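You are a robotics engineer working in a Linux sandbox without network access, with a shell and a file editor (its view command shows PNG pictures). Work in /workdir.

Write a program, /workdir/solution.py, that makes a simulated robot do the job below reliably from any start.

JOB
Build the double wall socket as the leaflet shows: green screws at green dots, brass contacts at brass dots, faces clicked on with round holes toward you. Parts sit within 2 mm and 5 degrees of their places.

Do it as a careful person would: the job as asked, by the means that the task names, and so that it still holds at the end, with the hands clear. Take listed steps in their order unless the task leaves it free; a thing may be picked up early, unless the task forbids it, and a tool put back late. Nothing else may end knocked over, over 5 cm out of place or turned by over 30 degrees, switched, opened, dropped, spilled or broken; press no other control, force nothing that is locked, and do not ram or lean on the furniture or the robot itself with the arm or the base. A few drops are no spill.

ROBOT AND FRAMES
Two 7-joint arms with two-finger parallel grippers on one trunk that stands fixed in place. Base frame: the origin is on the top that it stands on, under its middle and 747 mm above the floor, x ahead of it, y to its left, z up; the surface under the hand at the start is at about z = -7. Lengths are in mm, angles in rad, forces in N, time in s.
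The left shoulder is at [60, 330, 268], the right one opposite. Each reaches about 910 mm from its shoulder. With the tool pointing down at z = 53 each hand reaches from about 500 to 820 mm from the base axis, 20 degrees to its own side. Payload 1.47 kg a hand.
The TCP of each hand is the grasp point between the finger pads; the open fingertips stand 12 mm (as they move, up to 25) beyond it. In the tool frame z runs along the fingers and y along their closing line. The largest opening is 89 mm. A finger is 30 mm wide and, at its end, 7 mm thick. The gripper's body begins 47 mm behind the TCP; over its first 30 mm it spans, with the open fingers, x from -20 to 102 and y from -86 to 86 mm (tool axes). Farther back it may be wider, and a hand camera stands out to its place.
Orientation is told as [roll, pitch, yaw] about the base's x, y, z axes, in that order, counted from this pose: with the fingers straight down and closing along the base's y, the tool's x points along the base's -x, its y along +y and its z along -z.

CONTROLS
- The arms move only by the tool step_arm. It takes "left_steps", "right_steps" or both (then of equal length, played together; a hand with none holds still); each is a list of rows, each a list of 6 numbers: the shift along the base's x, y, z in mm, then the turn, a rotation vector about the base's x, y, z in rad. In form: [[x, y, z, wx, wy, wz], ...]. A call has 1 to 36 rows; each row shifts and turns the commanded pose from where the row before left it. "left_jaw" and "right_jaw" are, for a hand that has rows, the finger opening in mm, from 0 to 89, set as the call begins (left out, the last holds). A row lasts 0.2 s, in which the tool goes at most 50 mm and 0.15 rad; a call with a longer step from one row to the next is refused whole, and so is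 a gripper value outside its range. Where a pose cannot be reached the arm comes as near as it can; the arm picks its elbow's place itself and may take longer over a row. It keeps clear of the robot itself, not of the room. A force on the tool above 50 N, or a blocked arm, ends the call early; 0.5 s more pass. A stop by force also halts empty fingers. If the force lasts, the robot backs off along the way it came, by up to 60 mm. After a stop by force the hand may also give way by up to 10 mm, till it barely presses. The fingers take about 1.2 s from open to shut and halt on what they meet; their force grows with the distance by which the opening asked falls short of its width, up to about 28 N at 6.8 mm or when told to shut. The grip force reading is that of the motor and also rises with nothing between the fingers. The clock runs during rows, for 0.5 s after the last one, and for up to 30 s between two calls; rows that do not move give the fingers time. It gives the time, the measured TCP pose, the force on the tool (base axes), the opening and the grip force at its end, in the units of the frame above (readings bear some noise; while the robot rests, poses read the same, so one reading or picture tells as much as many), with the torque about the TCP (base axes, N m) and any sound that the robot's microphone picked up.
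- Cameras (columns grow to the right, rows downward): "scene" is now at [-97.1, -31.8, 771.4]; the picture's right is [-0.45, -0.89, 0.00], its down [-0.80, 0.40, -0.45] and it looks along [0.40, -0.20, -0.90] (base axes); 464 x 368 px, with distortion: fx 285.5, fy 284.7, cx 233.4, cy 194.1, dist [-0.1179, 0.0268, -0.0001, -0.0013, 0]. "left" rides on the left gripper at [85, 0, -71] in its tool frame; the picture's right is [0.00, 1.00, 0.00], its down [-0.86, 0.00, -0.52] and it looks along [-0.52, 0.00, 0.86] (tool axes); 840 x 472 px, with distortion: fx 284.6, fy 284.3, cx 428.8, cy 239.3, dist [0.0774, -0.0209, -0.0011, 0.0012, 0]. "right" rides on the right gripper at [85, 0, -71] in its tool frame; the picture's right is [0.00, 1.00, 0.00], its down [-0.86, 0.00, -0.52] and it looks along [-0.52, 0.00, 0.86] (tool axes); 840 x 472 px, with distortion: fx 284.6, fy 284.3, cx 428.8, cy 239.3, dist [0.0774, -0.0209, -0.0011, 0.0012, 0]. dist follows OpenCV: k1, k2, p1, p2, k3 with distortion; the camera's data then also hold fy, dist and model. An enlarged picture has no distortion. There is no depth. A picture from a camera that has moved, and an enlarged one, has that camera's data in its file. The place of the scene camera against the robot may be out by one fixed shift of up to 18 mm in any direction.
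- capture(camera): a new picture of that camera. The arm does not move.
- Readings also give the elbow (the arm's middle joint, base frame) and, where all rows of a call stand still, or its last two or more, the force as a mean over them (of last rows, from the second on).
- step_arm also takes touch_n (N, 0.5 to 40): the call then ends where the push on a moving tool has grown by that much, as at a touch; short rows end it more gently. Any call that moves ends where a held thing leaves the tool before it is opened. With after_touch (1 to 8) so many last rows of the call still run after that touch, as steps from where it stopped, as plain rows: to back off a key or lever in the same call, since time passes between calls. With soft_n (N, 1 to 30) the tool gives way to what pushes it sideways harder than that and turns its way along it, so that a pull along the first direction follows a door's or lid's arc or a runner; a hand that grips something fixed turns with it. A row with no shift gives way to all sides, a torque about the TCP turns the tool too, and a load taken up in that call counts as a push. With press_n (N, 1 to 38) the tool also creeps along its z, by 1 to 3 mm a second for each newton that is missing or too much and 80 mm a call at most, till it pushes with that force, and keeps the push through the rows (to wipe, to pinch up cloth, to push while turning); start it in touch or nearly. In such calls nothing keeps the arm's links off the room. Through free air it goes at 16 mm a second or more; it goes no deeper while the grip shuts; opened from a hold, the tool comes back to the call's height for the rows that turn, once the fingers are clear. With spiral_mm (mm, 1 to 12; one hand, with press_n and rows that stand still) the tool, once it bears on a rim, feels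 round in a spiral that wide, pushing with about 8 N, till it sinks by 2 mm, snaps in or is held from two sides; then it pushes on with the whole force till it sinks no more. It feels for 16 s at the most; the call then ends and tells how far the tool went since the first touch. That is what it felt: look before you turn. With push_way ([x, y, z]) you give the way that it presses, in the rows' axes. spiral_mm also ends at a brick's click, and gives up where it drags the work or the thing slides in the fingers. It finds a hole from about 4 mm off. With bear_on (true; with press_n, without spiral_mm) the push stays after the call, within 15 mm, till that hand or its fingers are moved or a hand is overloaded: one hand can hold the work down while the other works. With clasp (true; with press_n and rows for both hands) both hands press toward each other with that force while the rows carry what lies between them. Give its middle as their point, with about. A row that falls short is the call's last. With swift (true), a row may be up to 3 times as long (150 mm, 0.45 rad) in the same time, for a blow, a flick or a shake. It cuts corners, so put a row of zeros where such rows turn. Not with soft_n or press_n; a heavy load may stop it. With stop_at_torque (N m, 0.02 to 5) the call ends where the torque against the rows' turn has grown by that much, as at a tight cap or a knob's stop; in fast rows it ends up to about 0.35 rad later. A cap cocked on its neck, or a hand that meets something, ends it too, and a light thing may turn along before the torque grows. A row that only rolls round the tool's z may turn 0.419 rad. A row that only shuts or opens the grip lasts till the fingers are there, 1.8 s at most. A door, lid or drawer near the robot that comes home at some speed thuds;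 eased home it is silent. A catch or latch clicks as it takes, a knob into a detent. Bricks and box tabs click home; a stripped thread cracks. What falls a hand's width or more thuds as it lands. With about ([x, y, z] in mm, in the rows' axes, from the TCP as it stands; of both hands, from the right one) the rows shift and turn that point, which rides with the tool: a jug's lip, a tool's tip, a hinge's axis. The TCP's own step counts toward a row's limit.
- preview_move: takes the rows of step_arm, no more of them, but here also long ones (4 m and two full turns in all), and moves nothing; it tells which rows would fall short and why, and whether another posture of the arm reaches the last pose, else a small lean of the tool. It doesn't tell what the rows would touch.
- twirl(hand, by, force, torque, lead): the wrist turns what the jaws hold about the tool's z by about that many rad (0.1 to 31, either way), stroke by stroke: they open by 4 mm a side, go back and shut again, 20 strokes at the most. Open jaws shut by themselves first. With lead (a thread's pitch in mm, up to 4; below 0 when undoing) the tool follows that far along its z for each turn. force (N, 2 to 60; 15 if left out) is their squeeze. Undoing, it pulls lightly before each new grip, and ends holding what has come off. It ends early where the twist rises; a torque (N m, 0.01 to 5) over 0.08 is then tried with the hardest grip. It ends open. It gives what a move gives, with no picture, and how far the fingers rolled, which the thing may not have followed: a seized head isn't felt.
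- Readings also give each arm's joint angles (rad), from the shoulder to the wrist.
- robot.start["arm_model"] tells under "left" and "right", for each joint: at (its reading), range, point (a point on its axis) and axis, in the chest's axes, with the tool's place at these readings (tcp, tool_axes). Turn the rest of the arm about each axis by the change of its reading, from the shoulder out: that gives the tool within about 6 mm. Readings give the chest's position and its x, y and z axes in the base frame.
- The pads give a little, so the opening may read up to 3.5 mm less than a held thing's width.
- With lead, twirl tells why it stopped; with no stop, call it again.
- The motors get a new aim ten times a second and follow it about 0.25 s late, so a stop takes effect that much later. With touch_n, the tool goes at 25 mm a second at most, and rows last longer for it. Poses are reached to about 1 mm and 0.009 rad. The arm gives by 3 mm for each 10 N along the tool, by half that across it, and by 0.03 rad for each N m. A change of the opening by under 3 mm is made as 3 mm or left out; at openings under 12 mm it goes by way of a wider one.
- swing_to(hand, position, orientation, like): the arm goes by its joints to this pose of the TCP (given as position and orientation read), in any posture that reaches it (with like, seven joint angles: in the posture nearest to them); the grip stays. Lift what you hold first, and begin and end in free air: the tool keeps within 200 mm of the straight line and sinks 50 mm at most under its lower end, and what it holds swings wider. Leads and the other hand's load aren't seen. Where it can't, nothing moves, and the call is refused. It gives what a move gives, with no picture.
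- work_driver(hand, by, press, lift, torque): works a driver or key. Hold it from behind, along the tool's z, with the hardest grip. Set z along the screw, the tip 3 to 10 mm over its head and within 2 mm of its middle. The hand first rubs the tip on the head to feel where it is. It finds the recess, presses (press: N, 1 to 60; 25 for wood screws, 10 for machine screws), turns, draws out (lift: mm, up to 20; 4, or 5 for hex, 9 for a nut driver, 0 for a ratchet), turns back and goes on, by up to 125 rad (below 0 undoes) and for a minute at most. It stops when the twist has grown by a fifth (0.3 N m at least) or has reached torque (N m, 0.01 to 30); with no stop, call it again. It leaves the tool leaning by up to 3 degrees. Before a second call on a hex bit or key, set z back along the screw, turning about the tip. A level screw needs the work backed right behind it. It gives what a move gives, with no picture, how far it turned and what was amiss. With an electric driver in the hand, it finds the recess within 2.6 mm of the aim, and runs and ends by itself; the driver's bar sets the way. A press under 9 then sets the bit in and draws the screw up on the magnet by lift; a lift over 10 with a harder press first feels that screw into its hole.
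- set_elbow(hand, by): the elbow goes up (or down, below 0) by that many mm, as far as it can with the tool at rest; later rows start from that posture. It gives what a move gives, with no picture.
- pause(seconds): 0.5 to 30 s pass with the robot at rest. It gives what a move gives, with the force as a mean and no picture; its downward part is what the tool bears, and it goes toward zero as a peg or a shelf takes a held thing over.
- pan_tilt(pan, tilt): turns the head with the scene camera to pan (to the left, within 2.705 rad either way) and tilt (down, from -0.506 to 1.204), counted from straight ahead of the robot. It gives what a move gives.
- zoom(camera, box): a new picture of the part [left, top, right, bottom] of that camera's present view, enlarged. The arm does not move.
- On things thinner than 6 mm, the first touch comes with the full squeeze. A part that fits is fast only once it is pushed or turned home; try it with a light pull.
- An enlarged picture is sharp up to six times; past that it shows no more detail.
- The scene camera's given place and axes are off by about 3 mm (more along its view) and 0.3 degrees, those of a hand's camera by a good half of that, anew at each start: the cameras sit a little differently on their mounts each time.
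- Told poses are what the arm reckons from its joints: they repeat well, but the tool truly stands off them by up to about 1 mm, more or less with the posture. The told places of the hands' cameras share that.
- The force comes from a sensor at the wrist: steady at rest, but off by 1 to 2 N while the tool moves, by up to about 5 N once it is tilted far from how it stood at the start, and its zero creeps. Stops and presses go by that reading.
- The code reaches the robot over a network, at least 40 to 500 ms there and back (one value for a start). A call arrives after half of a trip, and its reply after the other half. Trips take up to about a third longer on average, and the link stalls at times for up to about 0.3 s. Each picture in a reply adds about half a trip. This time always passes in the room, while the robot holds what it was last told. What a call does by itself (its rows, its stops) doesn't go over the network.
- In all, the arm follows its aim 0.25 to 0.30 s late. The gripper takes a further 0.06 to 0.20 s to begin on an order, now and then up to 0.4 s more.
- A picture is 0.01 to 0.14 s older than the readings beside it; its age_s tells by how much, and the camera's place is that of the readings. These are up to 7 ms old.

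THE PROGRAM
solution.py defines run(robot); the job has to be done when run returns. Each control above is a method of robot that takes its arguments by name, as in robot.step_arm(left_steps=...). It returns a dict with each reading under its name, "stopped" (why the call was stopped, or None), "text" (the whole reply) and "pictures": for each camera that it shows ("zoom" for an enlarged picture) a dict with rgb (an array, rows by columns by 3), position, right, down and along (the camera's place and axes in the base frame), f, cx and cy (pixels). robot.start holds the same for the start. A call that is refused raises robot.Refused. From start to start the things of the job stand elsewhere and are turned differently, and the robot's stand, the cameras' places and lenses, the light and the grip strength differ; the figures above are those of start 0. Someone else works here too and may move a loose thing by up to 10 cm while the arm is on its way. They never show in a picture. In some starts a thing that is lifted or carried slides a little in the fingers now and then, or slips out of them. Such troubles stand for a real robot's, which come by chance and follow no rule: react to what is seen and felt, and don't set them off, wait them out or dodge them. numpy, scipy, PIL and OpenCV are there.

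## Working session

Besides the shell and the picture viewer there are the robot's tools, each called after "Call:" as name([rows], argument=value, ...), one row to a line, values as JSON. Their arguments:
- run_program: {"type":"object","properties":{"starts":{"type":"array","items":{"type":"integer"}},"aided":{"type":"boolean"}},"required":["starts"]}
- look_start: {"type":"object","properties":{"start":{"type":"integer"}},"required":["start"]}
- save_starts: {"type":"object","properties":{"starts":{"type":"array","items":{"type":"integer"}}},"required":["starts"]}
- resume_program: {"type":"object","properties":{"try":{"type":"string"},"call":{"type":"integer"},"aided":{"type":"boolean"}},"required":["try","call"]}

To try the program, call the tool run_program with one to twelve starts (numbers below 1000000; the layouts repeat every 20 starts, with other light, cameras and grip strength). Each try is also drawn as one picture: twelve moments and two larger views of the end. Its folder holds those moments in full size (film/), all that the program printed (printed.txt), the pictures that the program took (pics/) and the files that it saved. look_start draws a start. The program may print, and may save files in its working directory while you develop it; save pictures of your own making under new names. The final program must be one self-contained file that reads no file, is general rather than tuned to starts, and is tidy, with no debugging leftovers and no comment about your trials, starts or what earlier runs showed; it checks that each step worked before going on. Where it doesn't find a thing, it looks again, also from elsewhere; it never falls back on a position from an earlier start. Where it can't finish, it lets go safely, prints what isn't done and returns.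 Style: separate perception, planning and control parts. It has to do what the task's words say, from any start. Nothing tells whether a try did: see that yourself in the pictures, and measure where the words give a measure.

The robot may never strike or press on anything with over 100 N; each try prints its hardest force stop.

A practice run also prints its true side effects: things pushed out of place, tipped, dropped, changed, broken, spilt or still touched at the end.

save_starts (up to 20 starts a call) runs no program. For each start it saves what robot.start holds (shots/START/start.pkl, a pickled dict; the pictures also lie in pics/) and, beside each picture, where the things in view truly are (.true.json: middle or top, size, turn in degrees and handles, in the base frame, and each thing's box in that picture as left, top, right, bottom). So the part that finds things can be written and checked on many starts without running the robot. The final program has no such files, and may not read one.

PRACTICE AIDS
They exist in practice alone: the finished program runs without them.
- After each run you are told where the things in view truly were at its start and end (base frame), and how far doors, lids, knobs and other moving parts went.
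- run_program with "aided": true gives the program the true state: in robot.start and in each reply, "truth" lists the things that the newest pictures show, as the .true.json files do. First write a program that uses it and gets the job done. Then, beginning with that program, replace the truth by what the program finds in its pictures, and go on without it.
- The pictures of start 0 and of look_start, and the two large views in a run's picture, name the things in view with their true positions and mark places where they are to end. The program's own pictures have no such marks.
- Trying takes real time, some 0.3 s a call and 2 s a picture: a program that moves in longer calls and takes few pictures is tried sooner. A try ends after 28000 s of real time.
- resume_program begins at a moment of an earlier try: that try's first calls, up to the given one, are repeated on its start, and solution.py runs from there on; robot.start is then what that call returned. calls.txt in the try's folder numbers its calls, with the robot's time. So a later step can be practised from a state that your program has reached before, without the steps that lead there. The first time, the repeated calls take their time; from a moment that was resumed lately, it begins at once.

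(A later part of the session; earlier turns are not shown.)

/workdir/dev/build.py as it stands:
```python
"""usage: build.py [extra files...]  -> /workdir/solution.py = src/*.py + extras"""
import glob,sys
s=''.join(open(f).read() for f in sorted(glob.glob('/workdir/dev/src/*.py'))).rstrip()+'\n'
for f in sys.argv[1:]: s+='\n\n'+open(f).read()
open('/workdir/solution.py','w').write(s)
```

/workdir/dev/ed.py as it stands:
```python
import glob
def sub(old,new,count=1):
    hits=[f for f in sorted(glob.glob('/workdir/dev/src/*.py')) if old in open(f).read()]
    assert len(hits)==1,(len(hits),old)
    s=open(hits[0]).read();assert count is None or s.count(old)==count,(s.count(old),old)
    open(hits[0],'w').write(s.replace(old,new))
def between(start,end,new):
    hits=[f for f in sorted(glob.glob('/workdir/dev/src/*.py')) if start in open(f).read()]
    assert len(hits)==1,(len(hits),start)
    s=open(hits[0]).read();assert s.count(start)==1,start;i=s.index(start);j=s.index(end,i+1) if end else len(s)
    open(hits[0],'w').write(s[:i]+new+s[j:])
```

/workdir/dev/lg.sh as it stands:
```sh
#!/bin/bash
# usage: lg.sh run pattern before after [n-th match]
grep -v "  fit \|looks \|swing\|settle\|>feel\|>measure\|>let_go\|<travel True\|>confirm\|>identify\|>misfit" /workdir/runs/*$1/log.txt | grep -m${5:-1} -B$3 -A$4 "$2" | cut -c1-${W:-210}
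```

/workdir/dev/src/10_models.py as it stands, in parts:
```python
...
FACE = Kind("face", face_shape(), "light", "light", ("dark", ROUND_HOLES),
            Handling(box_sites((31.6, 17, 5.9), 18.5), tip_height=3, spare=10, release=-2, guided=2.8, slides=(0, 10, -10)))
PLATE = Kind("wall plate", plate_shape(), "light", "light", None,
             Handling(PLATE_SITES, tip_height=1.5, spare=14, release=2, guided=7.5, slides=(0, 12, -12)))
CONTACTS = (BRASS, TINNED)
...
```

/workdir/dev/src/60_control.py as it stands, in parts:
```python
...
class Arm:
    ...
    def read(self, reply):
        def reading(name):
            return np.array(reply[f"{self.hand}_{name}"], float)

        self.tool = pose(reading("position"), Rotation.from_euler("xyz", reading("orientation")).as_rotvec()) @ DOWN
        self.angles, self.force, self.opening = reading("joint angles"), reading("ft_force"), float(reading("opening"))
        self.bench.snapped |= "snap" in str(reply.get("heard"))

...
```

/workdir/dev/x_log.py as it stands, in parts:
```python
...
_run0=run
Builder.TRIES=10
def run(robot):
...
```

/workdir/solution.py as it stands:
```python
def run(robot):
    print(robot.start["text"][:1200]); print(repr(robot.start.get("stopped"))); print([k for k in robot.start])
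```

```bash
cd /workdir/dev; cat > zst.py <<'E'
import re,glob,sys,numpy as np
for f in sorted(glob.glob('/workdir/runs/*/log.txt')):
    r=f.split('/')[-2]
    if not any(r.startswith(a) for a in sys.argv[1:]): continue
    jz=None;g=None;ctx=None;out=[];hand=''
    for l in open(f):
        m=re.search(r'>take (\w)',l)
        if m: hand=m.group(1);ctx=None
        m=re.search(r'<measure_work None jig \[([^\]]*)\]',l)
        if m: jz=float(m.group(1).split(',')[2])
        m=re.search(r'<measure_grip \[([^\]]*)\]',l)
        if m: g=float(m.group(1).split(',')[2])
        m=re.search(r'>insert ([a-z ]+)\(([^)]*)\)',l)
        if m: ctx=('i',m.group(1),float(m.group(2).split(',')[2]))
        m=re.search(r'>press_on ([a-z ]+)@',l)
        if m: ctx=('p',m.group(1),0)
        if '>lay_down' in l: ctx=None
        m=re.search(r'<feel (\w+) tool \[([^\]]*)\]',l)
        if m and ctx:
            z=float(m.group(2).split(',')[2])
            if ctx[0]=='i': out.append(f"{hand}:{ctx[1][:4]}{z-g-jz-ctx[2]:.1f}{'*' if m.group(1)=='True' else ''}")
            elif ctx[1]=='face': out.append(f"P{z-25.27-jz-33.11:.1f}")
            elif ctx[1]=='wall plate': out.append(f"PP{z-24.57-jz-31.5:.1f}")
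    print(r,' '.join(out))
E
python3 zst.py 018 019 020
```

```text
018_start20 r:brac1.0 r:brac0.8 r:back0.8 l:back14.8* r:bras1.5 r:bras2.0 r:tinn6.7 r:tinn7.0 r:face1.9* P2.4 r:face1.9* P2.4 r:wall5.5* PP0.2 PP-0.3
018_start21 r:brac0.9 r:brac0.9 r:back1.0 l:back0.8 l:bras2.1 l:bras1.5 l:tinn7.3 l:tinn7.0 l:face2.0* P2.2 l:face2.1* P2.3 l:wall7.4* PP1.7 PP2.0
018_start23 r:brac0.9 r:brac1.1 r:back0.7 l:back1.3 l:bras1.7 l:bras2.1* l:tinn6.9 l:tinn6.7 l:face1.7* P1.8
018_start25 r:brac0.3* r:brac0.7 r:back1.2 r:back0.8
018_start29 r:brac8.6* r:brac11.5* r:brac0.6
018_start30 l:brac0.5 l:brac0.1 l:back0.8 l:back0.6 l:bras2.5 l:bras1.8 l:tinn7.4 l:tinn7.2 l:face1.6* P2.4 l:face6.6* P2.9 r:wall6.5* PP1.8 PP2.8
018_start33 r:brac1.1 l:brac0.9 l:back1.1 l:back0.9 l:bras2.6 l:bras1.5 l:tinn6.9 r:tinn7.1 r:face2.1* P2.2 r:face2.4* P2.0 r:wall5.2* PP0.1
018_start38 l:brac0.8 l:brac0.4 l:back1.0 l:back1.5 l:bras2.2 l:bras2.1 l:tinn7.7
019_start40 
019_start41 
019_start42 
019_start44 
019_start46 
019_start47 
019_start48 
019_start52 
019_start54 
019_start55 
020_start60 r:brac0.5* r:brac0.8 r:back1.1 l:back0.4 r:bras2.2 r:bras2.3 r:tinn7.3 r:tinn6.7 r:face1.5* P2.4 r:face1.5* P2.4 r:wall6.1* PP1.5
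020_start62 r:brac0.8 r:brac0.6 r:back0.9 r:back0.6 r:bras2.3 l:bras1.8 l:tinn7.0 l:tinn7.6 l:face1.3* P2.6 r:face1.5* P2.6 r:wall6.7* PP1.6
020_start63 l:brac0.8
020_start64 l:brac0.7 l:brac0.6 l:back0.5 l:back0.7 l:bras2.7 l:bras2.3 l:tinn7.3 l:tinn6.9 l:face1.1* P2.4 l:face1.4* P2.5 l:wall6.7* PP1.6
020_start65 l:brac1.2 r:brac1.2 r:back0.6 r:back0.4 r:bras2.4 r:bras1.7 r:tinn6.3 r:tinn7.2 l:face5.6* l:face1.2* P2.4 l:face1.5* P2.6 r:wall5.3* PP1.5
020_start66 l:brac0.6 l:brac0.1 l:back0.7 l:back0.7 l:bras2.4 l:bras2.3 l:tinn6.3 l:tinn7.1 r:face1.6* P2.9 l:face1.3* P2.8 l:wall7.6* l:wall7.9* l:wall7.8* l:wall7.9* l:wall7.9* l:wall7.8* l:wall7.9* l:wall8.3* l:wall7.1* PP1.9
020_start67 l:brac0.3 l:brac1.0 l:back1.2 l:back0.7 l:bras2.0 l:bras2.3 l:tinn6.9 l:tinn7.3 l:face1.3* P2.5 l:face1.2* P2.5 l:wall6.8* PP1.8
020_start69 r:brac0.3 l:brac0.6 l:back0.9 l:back1.0 l:bras2.3 l:bras2.1 l:tinn7.1 l:tinn6.7 l:face1.8* P3.2 r:face2.0* P2.4 r:wall6.8* PP1.8
020_start71 r:brac0.5 l:brac0.3 l:back0.6 l:back0.7 l:bras2.3 l:bras2.7* l:tinn6.8 l:tinn7.0 l:face1.4* P2.7 l:face1.1* P3.2 r:wall7.0* PP1.8
020_start78 l:brac0.5 l:brac0.2 l:back0.4 r:back0.9 l:bras2.1 l:bras2.2 l:tinn7.6 l:tinn7.8 l:face1.0* P2.5 r:face1.7* P2.7 r:wall6.6* PP1.8
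```

```bash
cd /workdir/dev; W=170 ./lg.sh 018_start20 ">press_on face" 3 22 | head -30; echo; W=170 ./lg.sh 018_start20 ">insert wall" 0 40; echo; W=170 ./lg.sh 020_start66 ">press_on face" 3 22 | head -30
```

```text
 418  811.0 v79    <measure_work None jig [273.91, -182.98, 3.9, -0.01, 0.17, -10.4] brac[0.56, 0.29] brac[-0.07, -0.44] back[0.04, 0.32] back[-0.15, 0.36] bras[-0.32, 0.
 420  819.5 v79    <feel True tool [279.3, -156.6, 46.8, 0.23, 0.29, -9.91] off [0.3  0.36 0.01] F [-0.1  0.2 -0.3] o 33.9
 422  823.2 v79   >secure face@[279.23, -156.78, 20.08, 0.22, 0.27, -9.85] face(0, 26.0, 14.3)
 422  823.2 v79    >press_on face@[279.23, -156.78, 20.08, 0.22, 0.27, -9.85] 46
 425  829.4 v79     <feel True tool [279.5, -156.5, 64.7, 0.11, 0.29, -9.91] off [0.2  0.36 0.  ] F [-0.3  0.1 -0.1] o 14.1
 426  830.4 v79        p [279.6, -156.5, 64.6] [-0.7, -0.1, 1.4]
 427  831.5 v79        p [279.6, -156.7, 64.5] [-1.2, 1.0, 3.6]
 428  832.6 v79        p [279.7, -156.5, 64.4] [-1.0, -0.7, 8.1]
 429  833.7 v79        p [279.7, -156.5, 64.4] [-1.9, -2.0, 11.4]
 430  834.8 v79        p [279.7, -156.5, 64.3] [-2.4, -0.9, 13.2]
 431  835.9 v79        p [279.8, -156.5, 64.3] [-3.3, -1.5, 15.9]
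 432  837.0 v79     HEARD snap
 432  837.0 v79        p [279.2, -156.7, 63.2] [-2.8, -1.6, 18.1]
 435  840.6 v80     <measure_work None jig [274.26, -183.03, 4.11, 0.04, 0.06, -10.42] brac[0.66, 0.3] brac[-0.04, -0.42] back[0.04, 0.32] back[-0.2, 0.41] bras[-0.32, 0.
 435  840.6 v80    <misfit None face rel [0.37, 0.58, 0.01, -0.01, -0.03, 0.48]
 435  840.6 v80  >install face(0, -26.0, 14.3)
 435  840.6 v80   >stage . [269.45, -208.6, 18.4, 0.04, 0.06, -10.56]
 435  840.6 v80    >take right face@[157.9, -493.28, -7.79, 0.03, 0.01, 157.28] tool[159.41, -493.91, 20.17, 0.03, -15.0, 157.27] w34 o44 c-1.01 ->[40.0, -560.0, -7.89, 0
 436  843.6 v80     >travel [172.28, -499.26, 72.17, 179.97, 15.0, -22.73]
 439  850.7 v81     <confirm None face@[157.4, -492.86, -7.57, -0.0, -0.03, 157.22] table -7.9
 441  857.5 v81     <feel False tool [159.1, -493.2, 20.4, 0.11, -14.9, 157.51] off [0.15 0.28 0.05] F [-0.3  0.5 -1. ] o 44.1
 443  861.2 v81    >lay_down .
 443  861.2 v81     >travel [37.68, -559.57, 72.58, -180.0, 15.01, 169.58] (20, 3) .
 446  867.4 v82     <measure_grip [4.93, -0.05, 28.13, 179.98, -14.92, 179.92] 
 447  874.2 v82     <feel True tool [37.5, -559.0, 21.0, 0.11, -14.78, -10.08] off [-0.06  0.49  0.  ] F [ 0.3  0.3 -0.8] o 33.9
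 449  877.9 v82   >take right face@[39.88, -559.41, -7.46, 0.07, 0.14, -9.98] tool[39.94, -559.46, 19.71, 0.07, 0.14, -9.98] w34 o44 c-1.94 ->[269.45, -208.6, 18.4, 0.04,

 486  952.6 v86   >insert wall plate(0, 0, 26.2)
 486  952.6 v86    >travel [274.38, -182.3, 71.34, -179.74, -0.19, 169.72] (56, 3) .
 489  956.7 v87    <measure_grip [-0.58, 0.23, 26.58, -180.0, 0.03, 179.96] 
 489  956.7 v87    <measure_work None jig [275.05, -183.11, 5.43, -0.08, -1.72, -10.43] brac[0.74, 0.47] brac[0.29, -0.19] back[0.41, 0.72] back[-0.23, 0.45] bras[-0.32, 
 491  961.5 v87    <feel True tool [273.2, -183.1, 63.7, -0.0, -1.49, -10.43] off [ 0.16 -0.6  -0.02] F [ 0.1  0.6 -1. ] o 21.6
 493  964.7 v87   >secure wall plate@[274.49, -183.11, 37.15, 0.0, -1.52, -10.39] wall plate(0, 0, 26.2)
 493  964.7 v87    >press_on wall plate@[274.49, -183.11, 37.15, 0.0, -1.52, -10.39] 30
 496  971.6 v87     <feel True tool [274.6, -182.9, 61.7, -0.0, -1.49, -10.43] off [0.26 0.2  0.  ] F [-0.1  0.3 -0.8] o 0.0
 497  972.7 v87        p [274.9, -182.7, 61.6] [-0.5, -0.2, 1.3]
 498  973.8 v87        p [275.1, -182.7, 61.6] [0.0, -1.8, 5.6]
 499  974.9 v87        p [275.1, -182.7, 61.5] [-0.7, -2.4, 8.6]
 500  976.0 v87        p [275.0, -182.8, 61.6] [-1.7, -0.7, 10.6]
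 501  977.1 v87        p [275.0, -182.8, 61.6] [-2.6, -1.1, 13.6]
 502  978.2 v87        p [275.1, -182.8, 61.5] [-4.2, -0.4, 18.2]
 503  979.3 v87        p [275.1, -182.8, 61.5] [-2.6, -3.2, 20.4]
 504  980.4 v87        p [275.1, -182.9, 61.5] [-3.1, -1.5, 22.2]
 505  981.5 v87        p [275.1, -182.9, 61.5] [-1.0, -1.5, 23.6]
 506  982.6 v87        p [275.2, -182.9, 61.4] [-2.7, -3.5, 29.0]
 509  986.5 v88     <measure_work None jig [275.19, -182.7, 5.98, -1.35, -1.94, -10.51] brac[0.74, 0.47] brac[0.29, -0.19] back[0.41, 0.72] back[-0.23, 0.45] bras[-0.32, 
 509  986.5 v88    <misfit the wall plate sits 2.0 mm aside, -1.4 mm high and 2.3 degrees askew wall plate rel [-0.56, -1.92, -1.38, 1.3, 1.88, 0.54]
 509  986.5 v88    >press_on wall plate@[273.56, -183.76, 30.81, -0.07, -0.04, -10.02] 10
 512  992.2 v88     <feel True tool [273.7, -183.8, 61.7, -0.0, -1.49, -10.43] off [ 0.16 -0.    0.  ] F [-0.3  0.4 -1.2] o 0.0
 513  993.4 v88        p [274.1, -183.6, 61.6] [-0.6, 0.1, 1.1]
 514  994.5 v88        p [274.4, -183.2, 61.6] [-2.3, 0.9, 5.7]
 517  997.9 v89     <measure_work None jig [274.79, -183.37, 6.89, -1.95, -2.11, -10.55] brac[0.74, 0.47] brac[0.29, -0.19] back[0.41, 0.72] back[-0.23, 0.45] bras[-0.32,
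 517  997.9 v89    <misfit None wall plate rel [-0.49, -0.46, -2.23, 1.95, 2.1, 0.72]
 517  997.9 v89  >free_hand
 519 1002.4 v89  >travel [120.03, -710.01, 370.0, -180.0, 0.0, -90.0]

 266  442.4 v66    <measure_work None jig [324.52, -91.96, 4.73, 0.05, 0.03, 3.04] brac[-0.1, 0.05] brac[-0.39, 0.23] back[-0.61, 0.68] back[-0.88, 0.36] bras[-0.86, 0.61
 268  449.5 v66    <feel True tool [323.0, -65.7, 48.4, -0.0, 0.11, 3.09] off [ 0.83 -0.1  -0.  ] F [0.1 0.3 0.3] o 34.0
 270  452.1 v66   >secure face@[323.53, -65.83, 21.01, 0.0, 0.14, 3.0] face(0, 26.0, 14.65)
 270  452.1 v66    >press_on face@[323.53, -65.83, 21.01, 0.0, 0.14, 3.0] 46
 273  456.7 v66     <feel True tool [324.3, -66.0, 66.0, 0.0, 0.0, 3.21] off [ 0.73 -0.2   0.  ] F [0.4 0.  0.1] o 13.9
 274  457.5 v66        p [323.8, -65.7, 65.9] [1.3, -0.1, 1.9]
 275  458.3 v66        p [324.0, -65.5, 65.8] [-0.4, -1.4, 7.1]
 276  459.1 v66        p [324.3, -65.5, 65.7] [-0.8, -0.8, 9.2]
 277  459.8 v66        p [324.6, -65.2, 65.6] [-0.4, -1.5, 10.9]
 278  460.6 v66        p [324.6, -65.3, 65.6] [-0.8, -0.7, 12.5]
 279  461.4 v66        p [324.8, -65.3, 65.5] [-1.4, -1.2, 15.1]
 280  462.2 v66     HEARD snap
 280  462.2 v66        p [324.3, -65.5, 64.8] [-1.1, -2.6, 17.8]
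 283  465.1 v67     <measure_work None jig [324.36, -91.89, 4.77, 0.04, 0.02, 3.02] brac[-0.5, -0.02] brac[-0.34, 0.24] back[-0.61, 0.68] back[-0.93, 0.4] bras[-0.86, 0.6
 283  465.1 v67    <misfit None face rel [-1.24, 0.09, -0.0, -0.0, -0.03, 0.01]
 283  465.1 v67   <secure True 
 283  465.1 v67  >install face(0, -26.0, 14.65)
 283  465.1 v67   >take right face@[149.26, 230.88, -7.34, -0.02, -0.01, -133.12] tool[149.27, 230.88, 19.83, -0.02, -0.01, -133.12] w34 o44 c-0.68 ->[325.08, -117.57, 19
 284  466.8 v67    >travel [149.29, 230.87, 71.83, -179.98, 0.01, 46.88]
 285  466.8 v67     PREVIEW right hand would fall short: row 9, 10, 11, 12 (row 9: the arm would meet the other arm; short by 13.0 mm and 0.087 rad; no clear posture reac
 286  466.8 v67     PREVIEW right hand would fall short: row 9, 10, 11, 12 (row 9: the arm would meet the other arm; short by 12.0 mm and 0.07 rad; no clear posture reach
 287  466.8 v67     PREVIEW right hand would fall short: row 18, 19, 20, 21 (row 18: the arm would meet the other arm; short by 22.0 mm and 0.122 rad; no clear posture re
 288  466.8 v67     PREVIEW right hand would fall short: row 22, 23, 24, 25 (row 22: the arm would meet the other arm; short by 23.0 mm and 0.0 rad; no clear posture reac
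 289  466.8 v67     PREVIEW right hand would fall short: row 20, 21 (row 20: the arm would meet the other arm; short by 62.0 mm and 0.384 rad; no clear posture reaches th
 290  466.8 v67     PREVIEW right hand would fall short: row 26, 27, 28, 29 (row 26: the arm would meet the other arm; short by 21.0 mm and 0.0 rad; no clear posture reac
 290  466.8 v67    <travel False 
```

```bash
cd /workdir/dev; python3 - <<'E'
from ed import *
sub("release=2, guided=7.5, slides=(0, 12, -12)","release=2, guided=9.5, slides=(0, 12, -12)")
sub("release=-2, guided=2.8,","release=-2, guided=3.2,")
E
sed -i 's/^Builder.TRIES=10/Builder.TRIES=14/' x_log.py
python3 build.py x_log.py; python3 -c "import ast;ast.parse(open('/workdir/solution.py').read())"
```

```text
(no output)
```

Call:
run_program(starts=[80,81,82,83,93,94,96,97,88,92])

```text
start 80: the program ran to its end; ended at 795 s after 377 calls; force stops 0; side effects: none; picture: runs/029_start80/film.png
truly, at the start (base frame, mm): socket bracket middle [331.0, -28.0, 4.0], turned -36.0 degrees; socket back middle [435.0, 137.0, 2.0], turned -6.0 degrees; brass contact middle [217.0, -330.0, 9.0], turned -10.0 degrees; tinned contact middle [206.0, -389.0, 9.0], turned -10.0 degrees; socket bracket middle [264.0, 107.0, 4.0], turned -176.0 degrees; socket back middle [112.0, -144.0, 2.0], turned 61.0 degrees; brass contact middle [211.0, -359.0, 9.0], turned -10.0 degrees; tinned contact middle [200.0, -418.0, 9.0], turned -10.0 degrees; wall plate middle [201.0, -551.0, 16.0], turned 47.0 degrees; socket face middle [158.0, -493.0, 3.0], turned 157.0 degrees; socket face middle [447.0, 12.0, 3.0], turned 109.0 degrees; zinc bracket middle [143.0, -639.0, 4.0], turned -79.0 degrees; zinc bracket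 middle [222.0, -627.0, 4.0], turned 87.0 degrees; leaflet middle [588.0, -275.0, 126.0], turned -101.0 degrees; bare zinc bracket middle [305.0, -819.0, 4.0], turned -7.0 degrees; zinc bracket middle [329.0, -742.0, 4.0], turned 178.0 degrees
truly, at the end (base frame, mm): socket bracket middle [279.0, -157.0, 16.0], turned -10.0 degrees; socket back middle [280.0, -158.0, 15.0], turned -10.0 degrees; brass contact middle [330.0, -60.0, -4.0], turned -55.0 degrees; socket bracket middle [270.0, -208.0, 16.0], turned -11.0 degrees; socket back middle [269.0, -209.0, 15.0], turned -10.0 degrees; brass contact middle [281.0, -152.0, 20.0], turned 170.0 degrees; wall plate middle [590.0, 110.0, -4.0], turned -101.0 degrees; socket face middle [158.0, -493.0, 3.0], turned 157.0 degrees; socket face middle [447.0, 12.0, 3.0], turned 109.0 degrees; zinc bracket middle [143.0, -639.0, 4.0], turned -79.0 degrees; zinc bracket middle [222.0, -627.0, 4.0], turned 87.0 degrees; zinc bracket middle [329.0, -742.0, 4.0], turned 178.0 degrees; bare zinc bracket middle [305.0, -819.0, 4.0], turned -7.0 degrees; zinc bracket middle [340.0, -602.0, 4.0], turned 19.0 degrees
Setback: stopped in row 8 (left hand): the held thing left the tool; the commanded pose is now the measured one.
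Setback: stopped in row 22 (right hand): the held thing left the tool; the commanded pose is now the measured one.
Setback: a brass contact lies otherwise than planned for.
Setback: a brass contact lies otherwise than planned for.
Setback: a brass contact lies otherwise than planned for.
Setback: the left hand finds no way to a brass contact.
Setback: the left hand finds no way to a brass contact.
Setback: the left hand finds no way to a brass contact.
Setback: the left hand finds no way to a brass contact.
Setback: the left hand finds no way to a brass contact.
Setback: the left hand finds no way to a brass contact.
Setback: the left hand finds no way to a brass contact.
Setback: the left hand finds no way to a brass contact.
Stopped: a brass contact could not be built in. Not built in: brass contact, tinned contact, tinned contact, face, face, wall plate.
calls 377 views 117 real 747 cpu 112

start 81: the program ran to its end; ended at 630 s after 363 calls; force stops 0; side effects: none; picture: runs/029_start81/film.png
truly, at the start (base frame, mm): socket bracket middle [154.0, 151.0, 5.0], turned 34.0 degrees; socket back middle [422.0, -50.0, 2.0], turned 25.0 degrees; brass contact middle [208.0, -121.0, 9.0], turned -4.0 degrees; tinned contact middle [203.0, -181.0, 9.0], turned -4.0 degrees; socket bracket middle [219.0, 255.0, 5.0], turned 178.0 degrees; socket back middle [459.0, 371.0, 2.0], turned -78.0 degrees; brass contact middle [206.0, -151.0, 9.0], turned -4.0 degrees; tinned contact middle [201.0, -211.0, 9.0], turned -4.0 degrees; wall plate middle [307.0, -186.0, 15.0], turned -85.0 degrees; socket face middle [70.0, -225.0, 4.0], turned 151.0 degrees; socket face middle [440.0, 180.0, 4.0], turned 57.0 degrees; leaflet middle [589.0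, 15.0, 127.0], turned -95.0 degrees
truly, at the end (base frame, mm): socket back middle [253.0, 57.0, 16.0], turned -4.0 degrees; socket bracket middle [252.0, 57.0, 17.0], turned -5.0 degrees; socket back middle [248.0, 5.0, 16.0], turned -4.0 degrees; wall plate middle [250.0, 31.0, 36.0], turned -95.0 degrees; socket face middle [248.0, 5.0, 30.0], turned -4.0 degrees; socket face middle [253.0, 57.0, 30.0], turned -5.0 degrees; zinc bracket middle [336.0, -678.0, 5.0], turned -10.0 degrees; zinc bracket middle [323.0, -852.0, 5.0], turned 170.0 degrees; bare zinc bracket middle [347.0, -598.0, 5.0], turned -1.0 degrees
The double wall socket is built.
calls 363 views 78 real 612 cpu 25

start 82: the program ran to its end; ended at 747 s after 362 calls; force stops 0; side effects: none; picture: runs/029_start82/film.png
truly, at the start (base frame, mm): socket bracket middle [194.0, 91.0, 0.0], turned -29.0 degrees; socket back middle [429.0, -163.0, -2.0], turned 173.0 degrees; brass contact middle [242.0, -185.0, 5.0], turned -11.0 degrees; tinned contact middle [231.0, -244.0, 5.0], turned -11.0 degrees; socket bracket middle [385.0, 123.0, 0.0], turned 159.0 degrees; socket back middle [430.0, -30.0, -2.0], turned 74.0 degrees; brass contact middle [236.0, -214.0, 5.0], turned -11.0 degrees; tinned contact middle [225.0, -273.0, 5.0], turned -11.0 degrees; wall plate middle [144.0, -171.0, -7.0], turned 74.0 degrees; socket face middle [186.0, -365.0, -1.0], turned -32.0 degrees; socket face middle [172.0, 5.0, -1.0], turned 51.0 degrees; leaflet middle [588.0, -214.0, 123.0], turned -102.0 degrees; zinc bracket middle [361.0, -509.0, 0.0], turned 3.0 degrees; zinc bracket middle [241.0, -501.0, 0.0], turned 71.0 degrees
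truly, at the end (base frame, mm): socket back middle [307.0, -13.0, 12.0], turned -11.0 degrees; brass contact middle [308.0, -8.0, 17.0], turned 169.0 degrees; tinned contact middle [306.0, -19.0, 17.0], turned 169.0 degrees; socket bracket middle [308.0, -13.0, 12.0], turned -11.0 degrees; socket back middle [297.0, -64.0, 12.0], turned -11.0 degrees; brass contact middle [299.0, -59.0, 17.0], turned 169.0 degrees; wall plate middle [301.0, -39.0, 32.0], turned -101.0 degrees; socket face middle [297.0, -64.0, 26.0], turned -11.0 degrees; socket face middle [307.0, -13.0, 26.0], turned -11.0 degrees; zinc bracket middle [303.0, -753.0, 0.0], turned -17.0 degrees; bare zinc bracket middle [323.0, -675.0, 0.0], turned -8.0 degrees; zinc bracket middle [161.0, -490.0, 0.0], turned -95.0 degrees; zinc bracket middle [241.0, -501.0, 0.0], turned 71.0 degrees; zinc bracket middle [349.0, -599.0, 0.0], turned 177.0 degrees
The double wall socket is built.
calls 362 views 79 real 688 cpu 29

start 83: the program ran to its end; ended at 743 s after 415 calls; force stops 0; side effects: none; picture: runs/029_start83/film.png
truly, at the start (base frame, mm): socket bracket middle [236.0, 155.0, 5.0], turned 23.0 degrees; socket back middle [169.0, 343.0, 2.0], turned -105.0 degrees; brass contact middle [260.0, -168.0, 9.0], turned 12.0 degrees; tinned contact middle [272.0, -227.0, 9.0], turned 12.0 degrees; socket bracket middle [200.0, 265.0, 5.0], turned -168.0 degrees; socket back middle [122.0, 58.0, 2.0], turned -73.0 degrees; brass contact middle [266.0, -198.0, 9.0], turned 12.0 degrees; tinned contact middle [278.0, -257.0, 9.0], turned 12.0 degrees; wall plate middle [190.0, -473.0, 17.0], turned 49.0 degrees; socket face middle [328.0, 399.0, 4.0], turned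 92.0 degrees; leaflet middle [483.0, 124.0, 127.0], turned -97.0 degrees; zinc bracket middle [495.0, -421.0, 5.0], turned 26.0 degrees; zinc bracket middle [518.0, -509.0, 5.0], turned -160.0 degrees; zinc bracket middle [255.0, -466.0, 5.0], turned 121.0 degrees; bare zinc bracket middle [524.0, -589.0, 5.0], turned 15.0 degrees
truly, at the end (base frame, mm): socket bracket middle [253.0, 15.0, 17.0], turned 12.0 degrees; socket back middle [263.0, -37.0, 16.0], turned 11.0 degrees; brass contact middle [252.0, 20.0, 21.0], turned 12.0 degrees; tinned contact middle [264.0, -42.0, 21.0], turned 11.0 degrees; socket bracket middle [263.0, -36.0, 17.0], turned 11.0 degrees; socket back middle [253.0, 15.0, 16.0], turned 12.0 degrees; brass contact middle [262.0, -32.0, 21.0], turned 11.0 degrees; tinned contact middle [254.0, 10.0, 21.0], turned 12.0 degrees; wall plate middle [340.0, -381.0, -3.0], turned -33.0 degrees; socket face middle [102.0, -461.0, 4.0], turned -156.0 degrees; socket face middle [253.0, 15.0, 30.0], turned 12.0 degrees; zinc bracket middle [196.0, -521.0, 5.0], turned -44.0 degrees
Setback: the right hand finds no way to a bracket.
Setback: the right hand finds no way to a bracket.
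Setback: the fingers have missed a face.
Setback: the right hand finds no way to a face.
Setback: the right hand finds no way to a face.
Setback: the right hand finds no way to a face.
Setback: the right arm falls short of a pose.
Setback: the right hand finds no way to a face.
Setback: the right hand finds no way to a face.
Setback: the right hand finds no way to a face.
Setback: the right hand finds no way to a face.
Setback: the right hand finds no way to a face.
Setback: the right hand finds no way to a face.
Setback: the right hand finds no way to a face.
Setback: the right hand finds no way to a face.
Setback: the right hand finds no way to a face.
Setback: the right hand finds no way to a face.
Stopped: a face could not be built in. Not built in: face, wall plate.
calls 415 views 86 real 728 cpu 95

start 93: the program ran to its end; ended at 836 s after 438 calls; force stops 2, the hardest at 50 N; side effects: none; picture: runs/029_start93/film.png
truly, at the start (base frame, mm): socket bracket middle [132.0, 43.0, 7.0], turned -9.0 degrees; socket back middle [418.0, -92.0, 5.0], turned -82.0 degrees; brass contact middle [199.0, -203.0, 12.0], turned -13.0 degrees; tinned contact middle [185.0, -261.0, 12.0], turned -13.0 degrees; socket bracket middle [270.0, 119.0, 7.0], turned -160.0 degrees; socket back middle [410.0, -3.0, 5.0], turned 15.0 degrees; brass contact middle [192.0, -232.0, 12.0], turned -13.0 degrees; tinned contact middle [178.0, -290.0, 12.0], turned -13.0 degrees; wall plate middle [248.0, -421.0, 19.0], turned -59.0 degrees; socket face middle [2.0, -169.0, 6.0], turned -129.0 degrees; socket face middle [437.0, 126.0, 6.0], turned -174.0 degrees; leaflet middle [577.0, -127.0, 130.0], turned -104.0 degrees; zinc bracket middle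 [334.0, -509.0, 7.0], turned 1.0 degrees; zinc bracket middle [289.0, -620.0, 7.0], turned 175.0 degrees
truly, at the end (base frame, mm): socket back middle [258.0, -84.0, 19.0], turned -14.0 degrees; socket bracket middle [270.0, -33.0, 19.0], turned -13.0 degrees; socket back middle [269.0, -33.0, 19.0], turned -13.0 degrees; wall plate middle [264.0, -60.0, 39.0], turned -103.0 degrees; socket face middle [258.0, -84.0, 33.0], turned -14.0 degrees; socket face middle [269.0, -33.0, 33.0], turned -13.0 degrees; zinc bracket middle [237.0, -772.0, 7.0], turned -19.0 degrees; bare zinc bracket middle [261.0, -696.0, 7.0], turned -10.0 degrees; zinc bracket middle [289.0, -620.0, 7.0], turned 175.0 degrees; zinc bracket middle [135.0, -483.0, 7.0], turned -97.0 degrees; zinc bracket middle [214.0, -496.0, 7.0], turned 69.0 degrees; leaflet middle [401.0, -899.0, 130.0], turned -103.0 degrees
Setback: stopped in row 7 (right hand): the held thing left the tool; the commanded pose is now the measured one.
The double wall socket is built.
calls 438 views 92 real 796 cpu 42

start 94: the program ran to its end; ended at 1168 s after 607 calls; force stops 0; side effects: none; picture: runs/029_start94/film.png
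truly, at the start (base frame, mm): socket bracket middle [176.0, 39.0, 7.0], turned 9.0 degrees; socket back middle [481.0, 73.0, 4.0], turned 136.0 degrees; brass contact middle [246.0, -226.0, 11.0], turned -10.0 degrees; tinned contact middle [235.0, -285.0, 11.0], turned -10.0 degrees; socket bracket middle [204.0, 156.0, 7.0], turned -163.0 degrees; socket back middle [436.0, -141.0, 4.0], turned -158.0 degrees; brass contact middle [241.0, -256.0, 11.0], turned -10.0 degrees; tinned contact middle [230.0, -315.0, 11.0], turned -10.0 degrees; wall plate middle [352.0, -308.0, 17.0], turned -76.0 degrees; socket face middle [102.0, -244.0, 6.0], turned -41.0 degrees; socket face middle [434.0, 292.0, 6.0], turned 95.0 degrees; leaflet middle [627.0, -49.0, 129.0], turned -103.0 degrees; zinc bracket middle [373.0, -548.0, 7.0], turned 4.0 degrees; zinc bracket middle [252.0, -542.0, 7.0], turned 72.0 degrees
truly, at the end (base frame, mm): socket bracket middle [297.0, -104.0, 19.0], turned -10.0 degrees; socket back middle [306.0, -53.0, 18.0], turned -10.0 degrees; brass contact middle [306.0, -47.0, 23.0], turned 170.0 degrees; tinned contact middle [305.0, -58.0, 23.0], turned 170.0 degrees; socket bracket middle [306.0, -53.0, 19.0], turned -10.0 degrees; socket back middle [297.0, -104.0, 18.0], turned -10.0 degrees; brass contact middle [298.0, -98.0, 23.0], turned 170.0 degrees; tinned contact middle [296.0, -109.0, 23.0], turned -10.0 degrees; wall plate middle [361.0, 100.0, -1.0], turned -100.0 degrees; socket face middle [102.0, -244.0, 6.0], turned -41.0 degrees; socket face middle [306.0, -53.0, 32.0], turned -10.0 degrees; zinc bracket middle [172.0, -533.0, 7.0], turned -94.0 degrees; zinc bracket middle [252.0, -542.0, 7.0], turned 72.0 degrees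; zinc bracket middle [320.0, -792.0, 7.0], turned -16.0 degrees; bare zinc bracket middle [339.0, -714.0, 7.0], turned -7.0 degrees; zinc bracket middle [362.0, -637.0, 7.0], turned 178.0 degrees
Setback: stopped in row 11 (right hand): the held thing left the tool; the commanded pose is now the measured one.
Setback: stopped in row 13 (left hand): the held thing left the tool; the commanded pose is now the measured one.
Setback: the fingers don't get down round a brass contact.
Setback: stopped in row 16 (right hand): the held thing left the tool; the commanded pose is now the measured one.
Setback: stopped in row 4 (left hand): the held thing left the tool; the commanded pose is now the measured one.
Setback: stopped in row 4 (left hand): the held thing left the tool; the commanded pose is now the measured one.
Setback: stopped in row 6 (left hand): the held thing left the tool; the commanded pose is now the measured one.
Setback: there is no way to take a face.
Setback: there is no way to take a face.
Setback: there is no way to take a face.
Setback: there is no way to take a face.
Setback: there is no way to take a face.
Setback: there is no way to take a face.
Setback: there is no way to take a face.
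Setback: there is no way to take a face.
Setback: there is no way to take a face.
Setback: there is no way to take a face.
Setback: there is no way to take a face.
Setback: there is no way to take a face.
Setback: there is no way to take a face.
Setback: there is no way to take a face.
Stopped: a face could not be built in. Not built in: face, wall plate.
calls 607 views 162 real 1083 cpu 121

start 96: the program ran to its end; ended at 854 s after 457 calls; force stops 1, the hardest at 50 N; side effects: none; picture: runs/029_start96/film.png
truly, at the start (base frame, mm): socket bracket middle [152.0, 119.0, 0.0], turned 32.0 degrees; socket back middle [222.0, 324.0, -2.0], turned -37.0 degrees; brass contact middle [266.0, -153.0, 5.0], turned 4.0 degrees; tinned contact middle [270.0, -212.0, 5.0], turned 4.0 degrees; socket bracket middle [275.0, 176.0, 0.0], turned 157.0 degrees; socket back middle [398.0, 49.0, -2.0], turned -66.0 degrees; brass contact middle [268.0, -183.0, 5.0], turned 4.0 degrees; tinned contact middle [272.0, -242.0, 5.0], turned 4.0 degrees; wall plate middle [398.0, -180.0, 11.0], turned 51.0 degrees; socket face middle [117.0, -229.0, -1.0], turned 107.0 degrees; socket face middle [380.0, 275.0, -1.0], turned 179.0 degrees; leaflet middle [596.0, 18.0, 123.0], turned -87.0 degrees; zinc bracket middle [465.0, -435.0, 0.0], turned 18.0 degrees; zinc bracket middle [347.0, -458.0, 0.0], turned 86.0 degrees
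truly, at the end (base frame, mm): socket bracket middle [287.0, -22.0, 12.0], turned 4.0 degrees; socket back middle [287.0, -21.0, 12.0], turned 4.0 degrees; brass contact middle [285.0, 35.0, 17.0], turned 4.0 degrees; tinned contact middle [285.0, 24.0, 17.0], turned 4.0 degrees; socket bracket middle [285.0, 30.0, 12.0], turned 4.0 degrees; socket back middle [285.0, 30.0, 12.0], turned 4.0 degrees; brass contact middle [287.0, -16.0, 17.0], turned 4.0 degrees; tinned contact middle [288.0, -27.0, 17.0], turned 4.0 degrees; wall plate middle [398.0, -180.0, 11.0], turned 51.0 degrees; socket face middle [162.0, -140.0, -1.0], turned 49.0 degrees; socket face middle [285.0, 30.0, 26.0], turned 4.0 degrees; zinc bracket middle [267.0, -468.0, 0.0], turned -80.0 degrees; zinc bracket middle [347.0, -458.0, 0.0], turned 86.0 degrees; zinc bracket middle [465.0, -435.0, 0.0], turned 18.0 degrees; leaflet middle [596.0, 18.0, 123.0], turned -87.0 degrees; zinc bracket middle [476.0, -524.0, 0.0], turned -168.0 degrees
Setback: the fingers have missed a back.
Setback: the back isn't seen in the fingers.
Setback: stopped in row 2 (left hand): the force on the tool passed its limit at 50 N (the readings are from after the stop); the commanded pose is now the measured one.
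Setback: the fingers have missed a tinned contact.
Setback: there is no way to take a tinned contact.
Setback: the right arm finds no way to its side.
Setback: the right arm finds no way to its side.
Setback: the right arm finds no way to its side.
Setback: the right arm finds no way to its side.
Setback: the right arm finds no way to its side.
Setback: the right arm finds no way to its side.
Setback: the right arm finds no way to its side.
Setback: the right arm finds no way to its side.
Setback: the right arm finds no way to its side.
Setback: the right arm finds no way to its side.
Setback: the right arm finds no way to its side.
Setback: the right arm finds no way to its side.
Setback: the right arm finds no way to its side.
Stopped: a face could not be built in. Not built in: face, wall plate.
calls 457 views 173 real 865 cpu 131

start 97: the program ran to its end; ended at 582 s after 335 calls; force stops 0; side effects: none; picture: runs/029_start97/film.png
truly, at the start (base frame, mm): socket bracket middle [199.0, 53.0, 2.0], turned -14.0 degrees; socket back middle [187.0, -169.0, 0.0], turned 131.0 degrees; brass contact middle [315.0, -234.0, 7.0], turned 7.0 degrees; tinned contact middle [322.0, -293.0, 7.0], turned 7.0 degrees; socket bracket middle [257.0, 202.0, 2.0], turned -174.0 degrees; socket back middle [388.0, 94.0, 0.0], turned -77.0 degrees; brass contact middle [318.0, -264.0, 7.0], turned 7.0 degrees; tinned contact middle [326.0, -323.0, 7.0], turned 7.0 degrees; wall plate middle [464.0, -54.0, -5.0], turned -174.0 degrees; socket face middle [520.0, -435.0, 1.0], turned -3.0 degrees; socket face middle [142.0, 228.0, 1.0], turned 52.0 degrees; leaflet middle [656.0, -31.0, 124.0], turned -82.0 degrees; zinc bracket middle [529.0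, -505.0, 2.0], turned 21.0 degrees; zinc bracket middle [412.0, -534.0, 2.0], turned 89.0 degrees; zinc bracket middle [333.0, -549.0, 2.0], turned -77.0 degrees
truly, at the end (base frame, mm): socket back middle [329.0, -102.0, 13.0], turned 7.0 degrees; socket bracket middle [323.0, -50.0, 14.0], turned 7.0 degrees; socket back middle [322.0, -50.0, 13.0], turned 7.0 degrees; wall plate middle [325.0, -76.0, 33.0], turned 97.0 degrees; socket face middle [322.0, -50.0, 28.0], turned 7.0 degrees; socket face middle [328.0, -102.0, 28.0], turned 7.0 degrees
The double wall socket is built.
calls 335 views 69 real 555 cpu 21

start 88: the program ran to its end; ended at 336 s after 202 calls; force stops 0; side effects: none; picture: runs/029_start88/film.png
truly, at the start (base frame, mm): socket bracket middle [197.0, 174.0, 6.0], turned -3.0 degrees; socket back middle [390.0, 343.0, 4.0], turned 95.0 degrees; brass contact middle [229.0, -131.0, 11.0], turned -7.0 degrees; tinned contact middle [222.0, -191.0, 11.0], turned -7.0 degrees; socket bracket middle [308.0, 239.0, 6.0], turned -168.0 degrees; socket back middle [391.0, 70.0, 4.0], turned -121.0 degrees; brass contact middle [226.0, -161.0, 11.0], turned -7.0 degrees; tinned contact middle [219.0, -220.0, 11.0], turned -7.0 degrees; wall plate middle [268.0, -321.0, -1.0], turned 154.0 degrees; socket face middle [51.0, -207.0, 5.0], turned -163.0 degrees; socket face middle [148.0, 71.0, 5.0], turned -144.0 degrees; leaflet middle [564.0, 28.0, 129.0], turned -107.0 degrees; zinc bracket middle [372.0, -446.0, 6.0], turned 7.0 degrees; zinc bracket middle [257.0, -447.0, 6.0], turned 80.0 degrees
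truly, at the end (base frame, mm): socket bracket middle [252.0, 204.0, 6.0], turned 173.0 degrees; socket back middle [390.0, 343.0, 4.0], turned 95.0 degrees; brass contact middle [229.0, -131.0, 11.0], turned -7.0 degrees; tinned contact middle [222.0, -191.0, 11.0], turned -7.0 degrees; socket bracket middle [281.0, 45.0, 18.0], turned -7.0 degrees; socket back middle [391.0, 70.0, 4.0], turned -121.0 degrees; brass contact middle [226.0, -161.0, 11.0], turned -7.0 degrees; tinned contact middle [219.0, -220.0, 11.0], turned -7.0 degrees; wall plate middle [270.0, 440.0, -1.0], turned 83.0 degrees; socket face middle [51.0, -207.0, 5.0], turned -163.0 degrees; socket face middle [149.0, 68.0, 5.0], turned -150.0 degrees; leaflet middle [564.0, 28.0, 129.0], turned -107.0 degrees
Setback: stopped in row 1 (right hand): the held thing left the tool; the commanded pose is now the measured one.
Setback: there is no way for a bracket to its place.
Setback: there is no way for a bracket to its place.
Setback: there is no way for a bracket to its place.
Setback: there is no way for a bracket to its place.
Setback: there is no way for a bracket to its place.
Setback: there is no way for a bracket to its place.
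Setback: there is no way for a bracket to its place.
Setback: there is no way for a bracket to its place.
Setback: there is no way for a bracket to its place.
Setback: there is no way for a bracket to its place.
Setback: there is no way for a bracket to its place.
Setback: there is no way for a bracket to its place.
Stopped: a bracket could not be built in. Not built in: bracket, back, back, brass contact, brass contact, tinned contact, tinned contact, face, face, wall plate.
calls 202 views 67 real 330 cpu 37

start 92: the program ran to its end; ended at 616 s after 343 calls; force stops 0; side effects: none; picture: runs/029_start92/film.png
truly, at the start (base frame, mm): socket bracket middle [383.0, 338.0, 5.0], turned -5.0 degrees; socket back middle [461.0, 397.0, 3.0], turned 18.0 degrees; brass contact middle [275.0, 73.0, 10.0], turned -9.0 degrees; tinned contact middle [266.0, 14.0, 10.0], turned -9.0 degrees; socket bracket middle [355.0, 459.0, 5.0], turned -154.0 degrees; socket back middle [215.0, 481.0, 3.0], turned 47.0 degrees; brass contact middle [270.0, 44.0, 10.0], turned -9.0 degrees; tinned contact middle [261.0, -16.0, 10.0], turned -9.0 degrees; wall plate middle [199.0, -123.0, 10.0], turned -35.0 degrees; socket face middle [423.0, -141.0, 4.0], turned -102.0 degrees; socket face middle [291.0, 583.0, 4.0], turned -178.0 degrees; leaflet middle [658.0, 175.0, 127.0], turned -98.0 degrees; zinc bracket middle [273.0, -216.0, 5.0], turned 70.0 degrees; zinc bracket middle [407.0, -246.0, 5.0], turned 5.0 degrees
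truly, at the end (base frame, mm): socket bracket middle [326.0, 196.0, 17.0], turned -9.0 degrees; socket back middle [334.0, 246.0, 16.0], turned -9.0 degrees; brass contact middle [327.0, 200.0, 21.0], turned 171.0 degrees; socket bracket middle [334.0, 247.0, 17.0], turned -9.0 degrees; socket back middle [326.0, 195.0, 16.0], turned -9.0 degrees; brass contact middle [335.0, 252.0, 21.0], turned 171.0 degrees; wall plate middle [329.0, 220.0, 36.0], turned -99.0 degrees; socket face middle [334.0, 246.0, 31.0], turned -9.0 degrees; socket face middle [326.0, 195.0, 31.0], turned -9.0 degrees; zinc bracket middle [187.0, -870.0, 5.0], turned -107.0 degrees; zinc bracket middle [328.0, -745.0, 5.0], turned -19.0 degrees; zinc bracket middle [331.0, -665.0, 5.0], turned 165.0 degrees; bare zinc bracket middle [311.0, -823.0, 5.0], turned 162.0 degrees
The double wall socket is built.
calls 343 views 88 real 608 cpu 30
```

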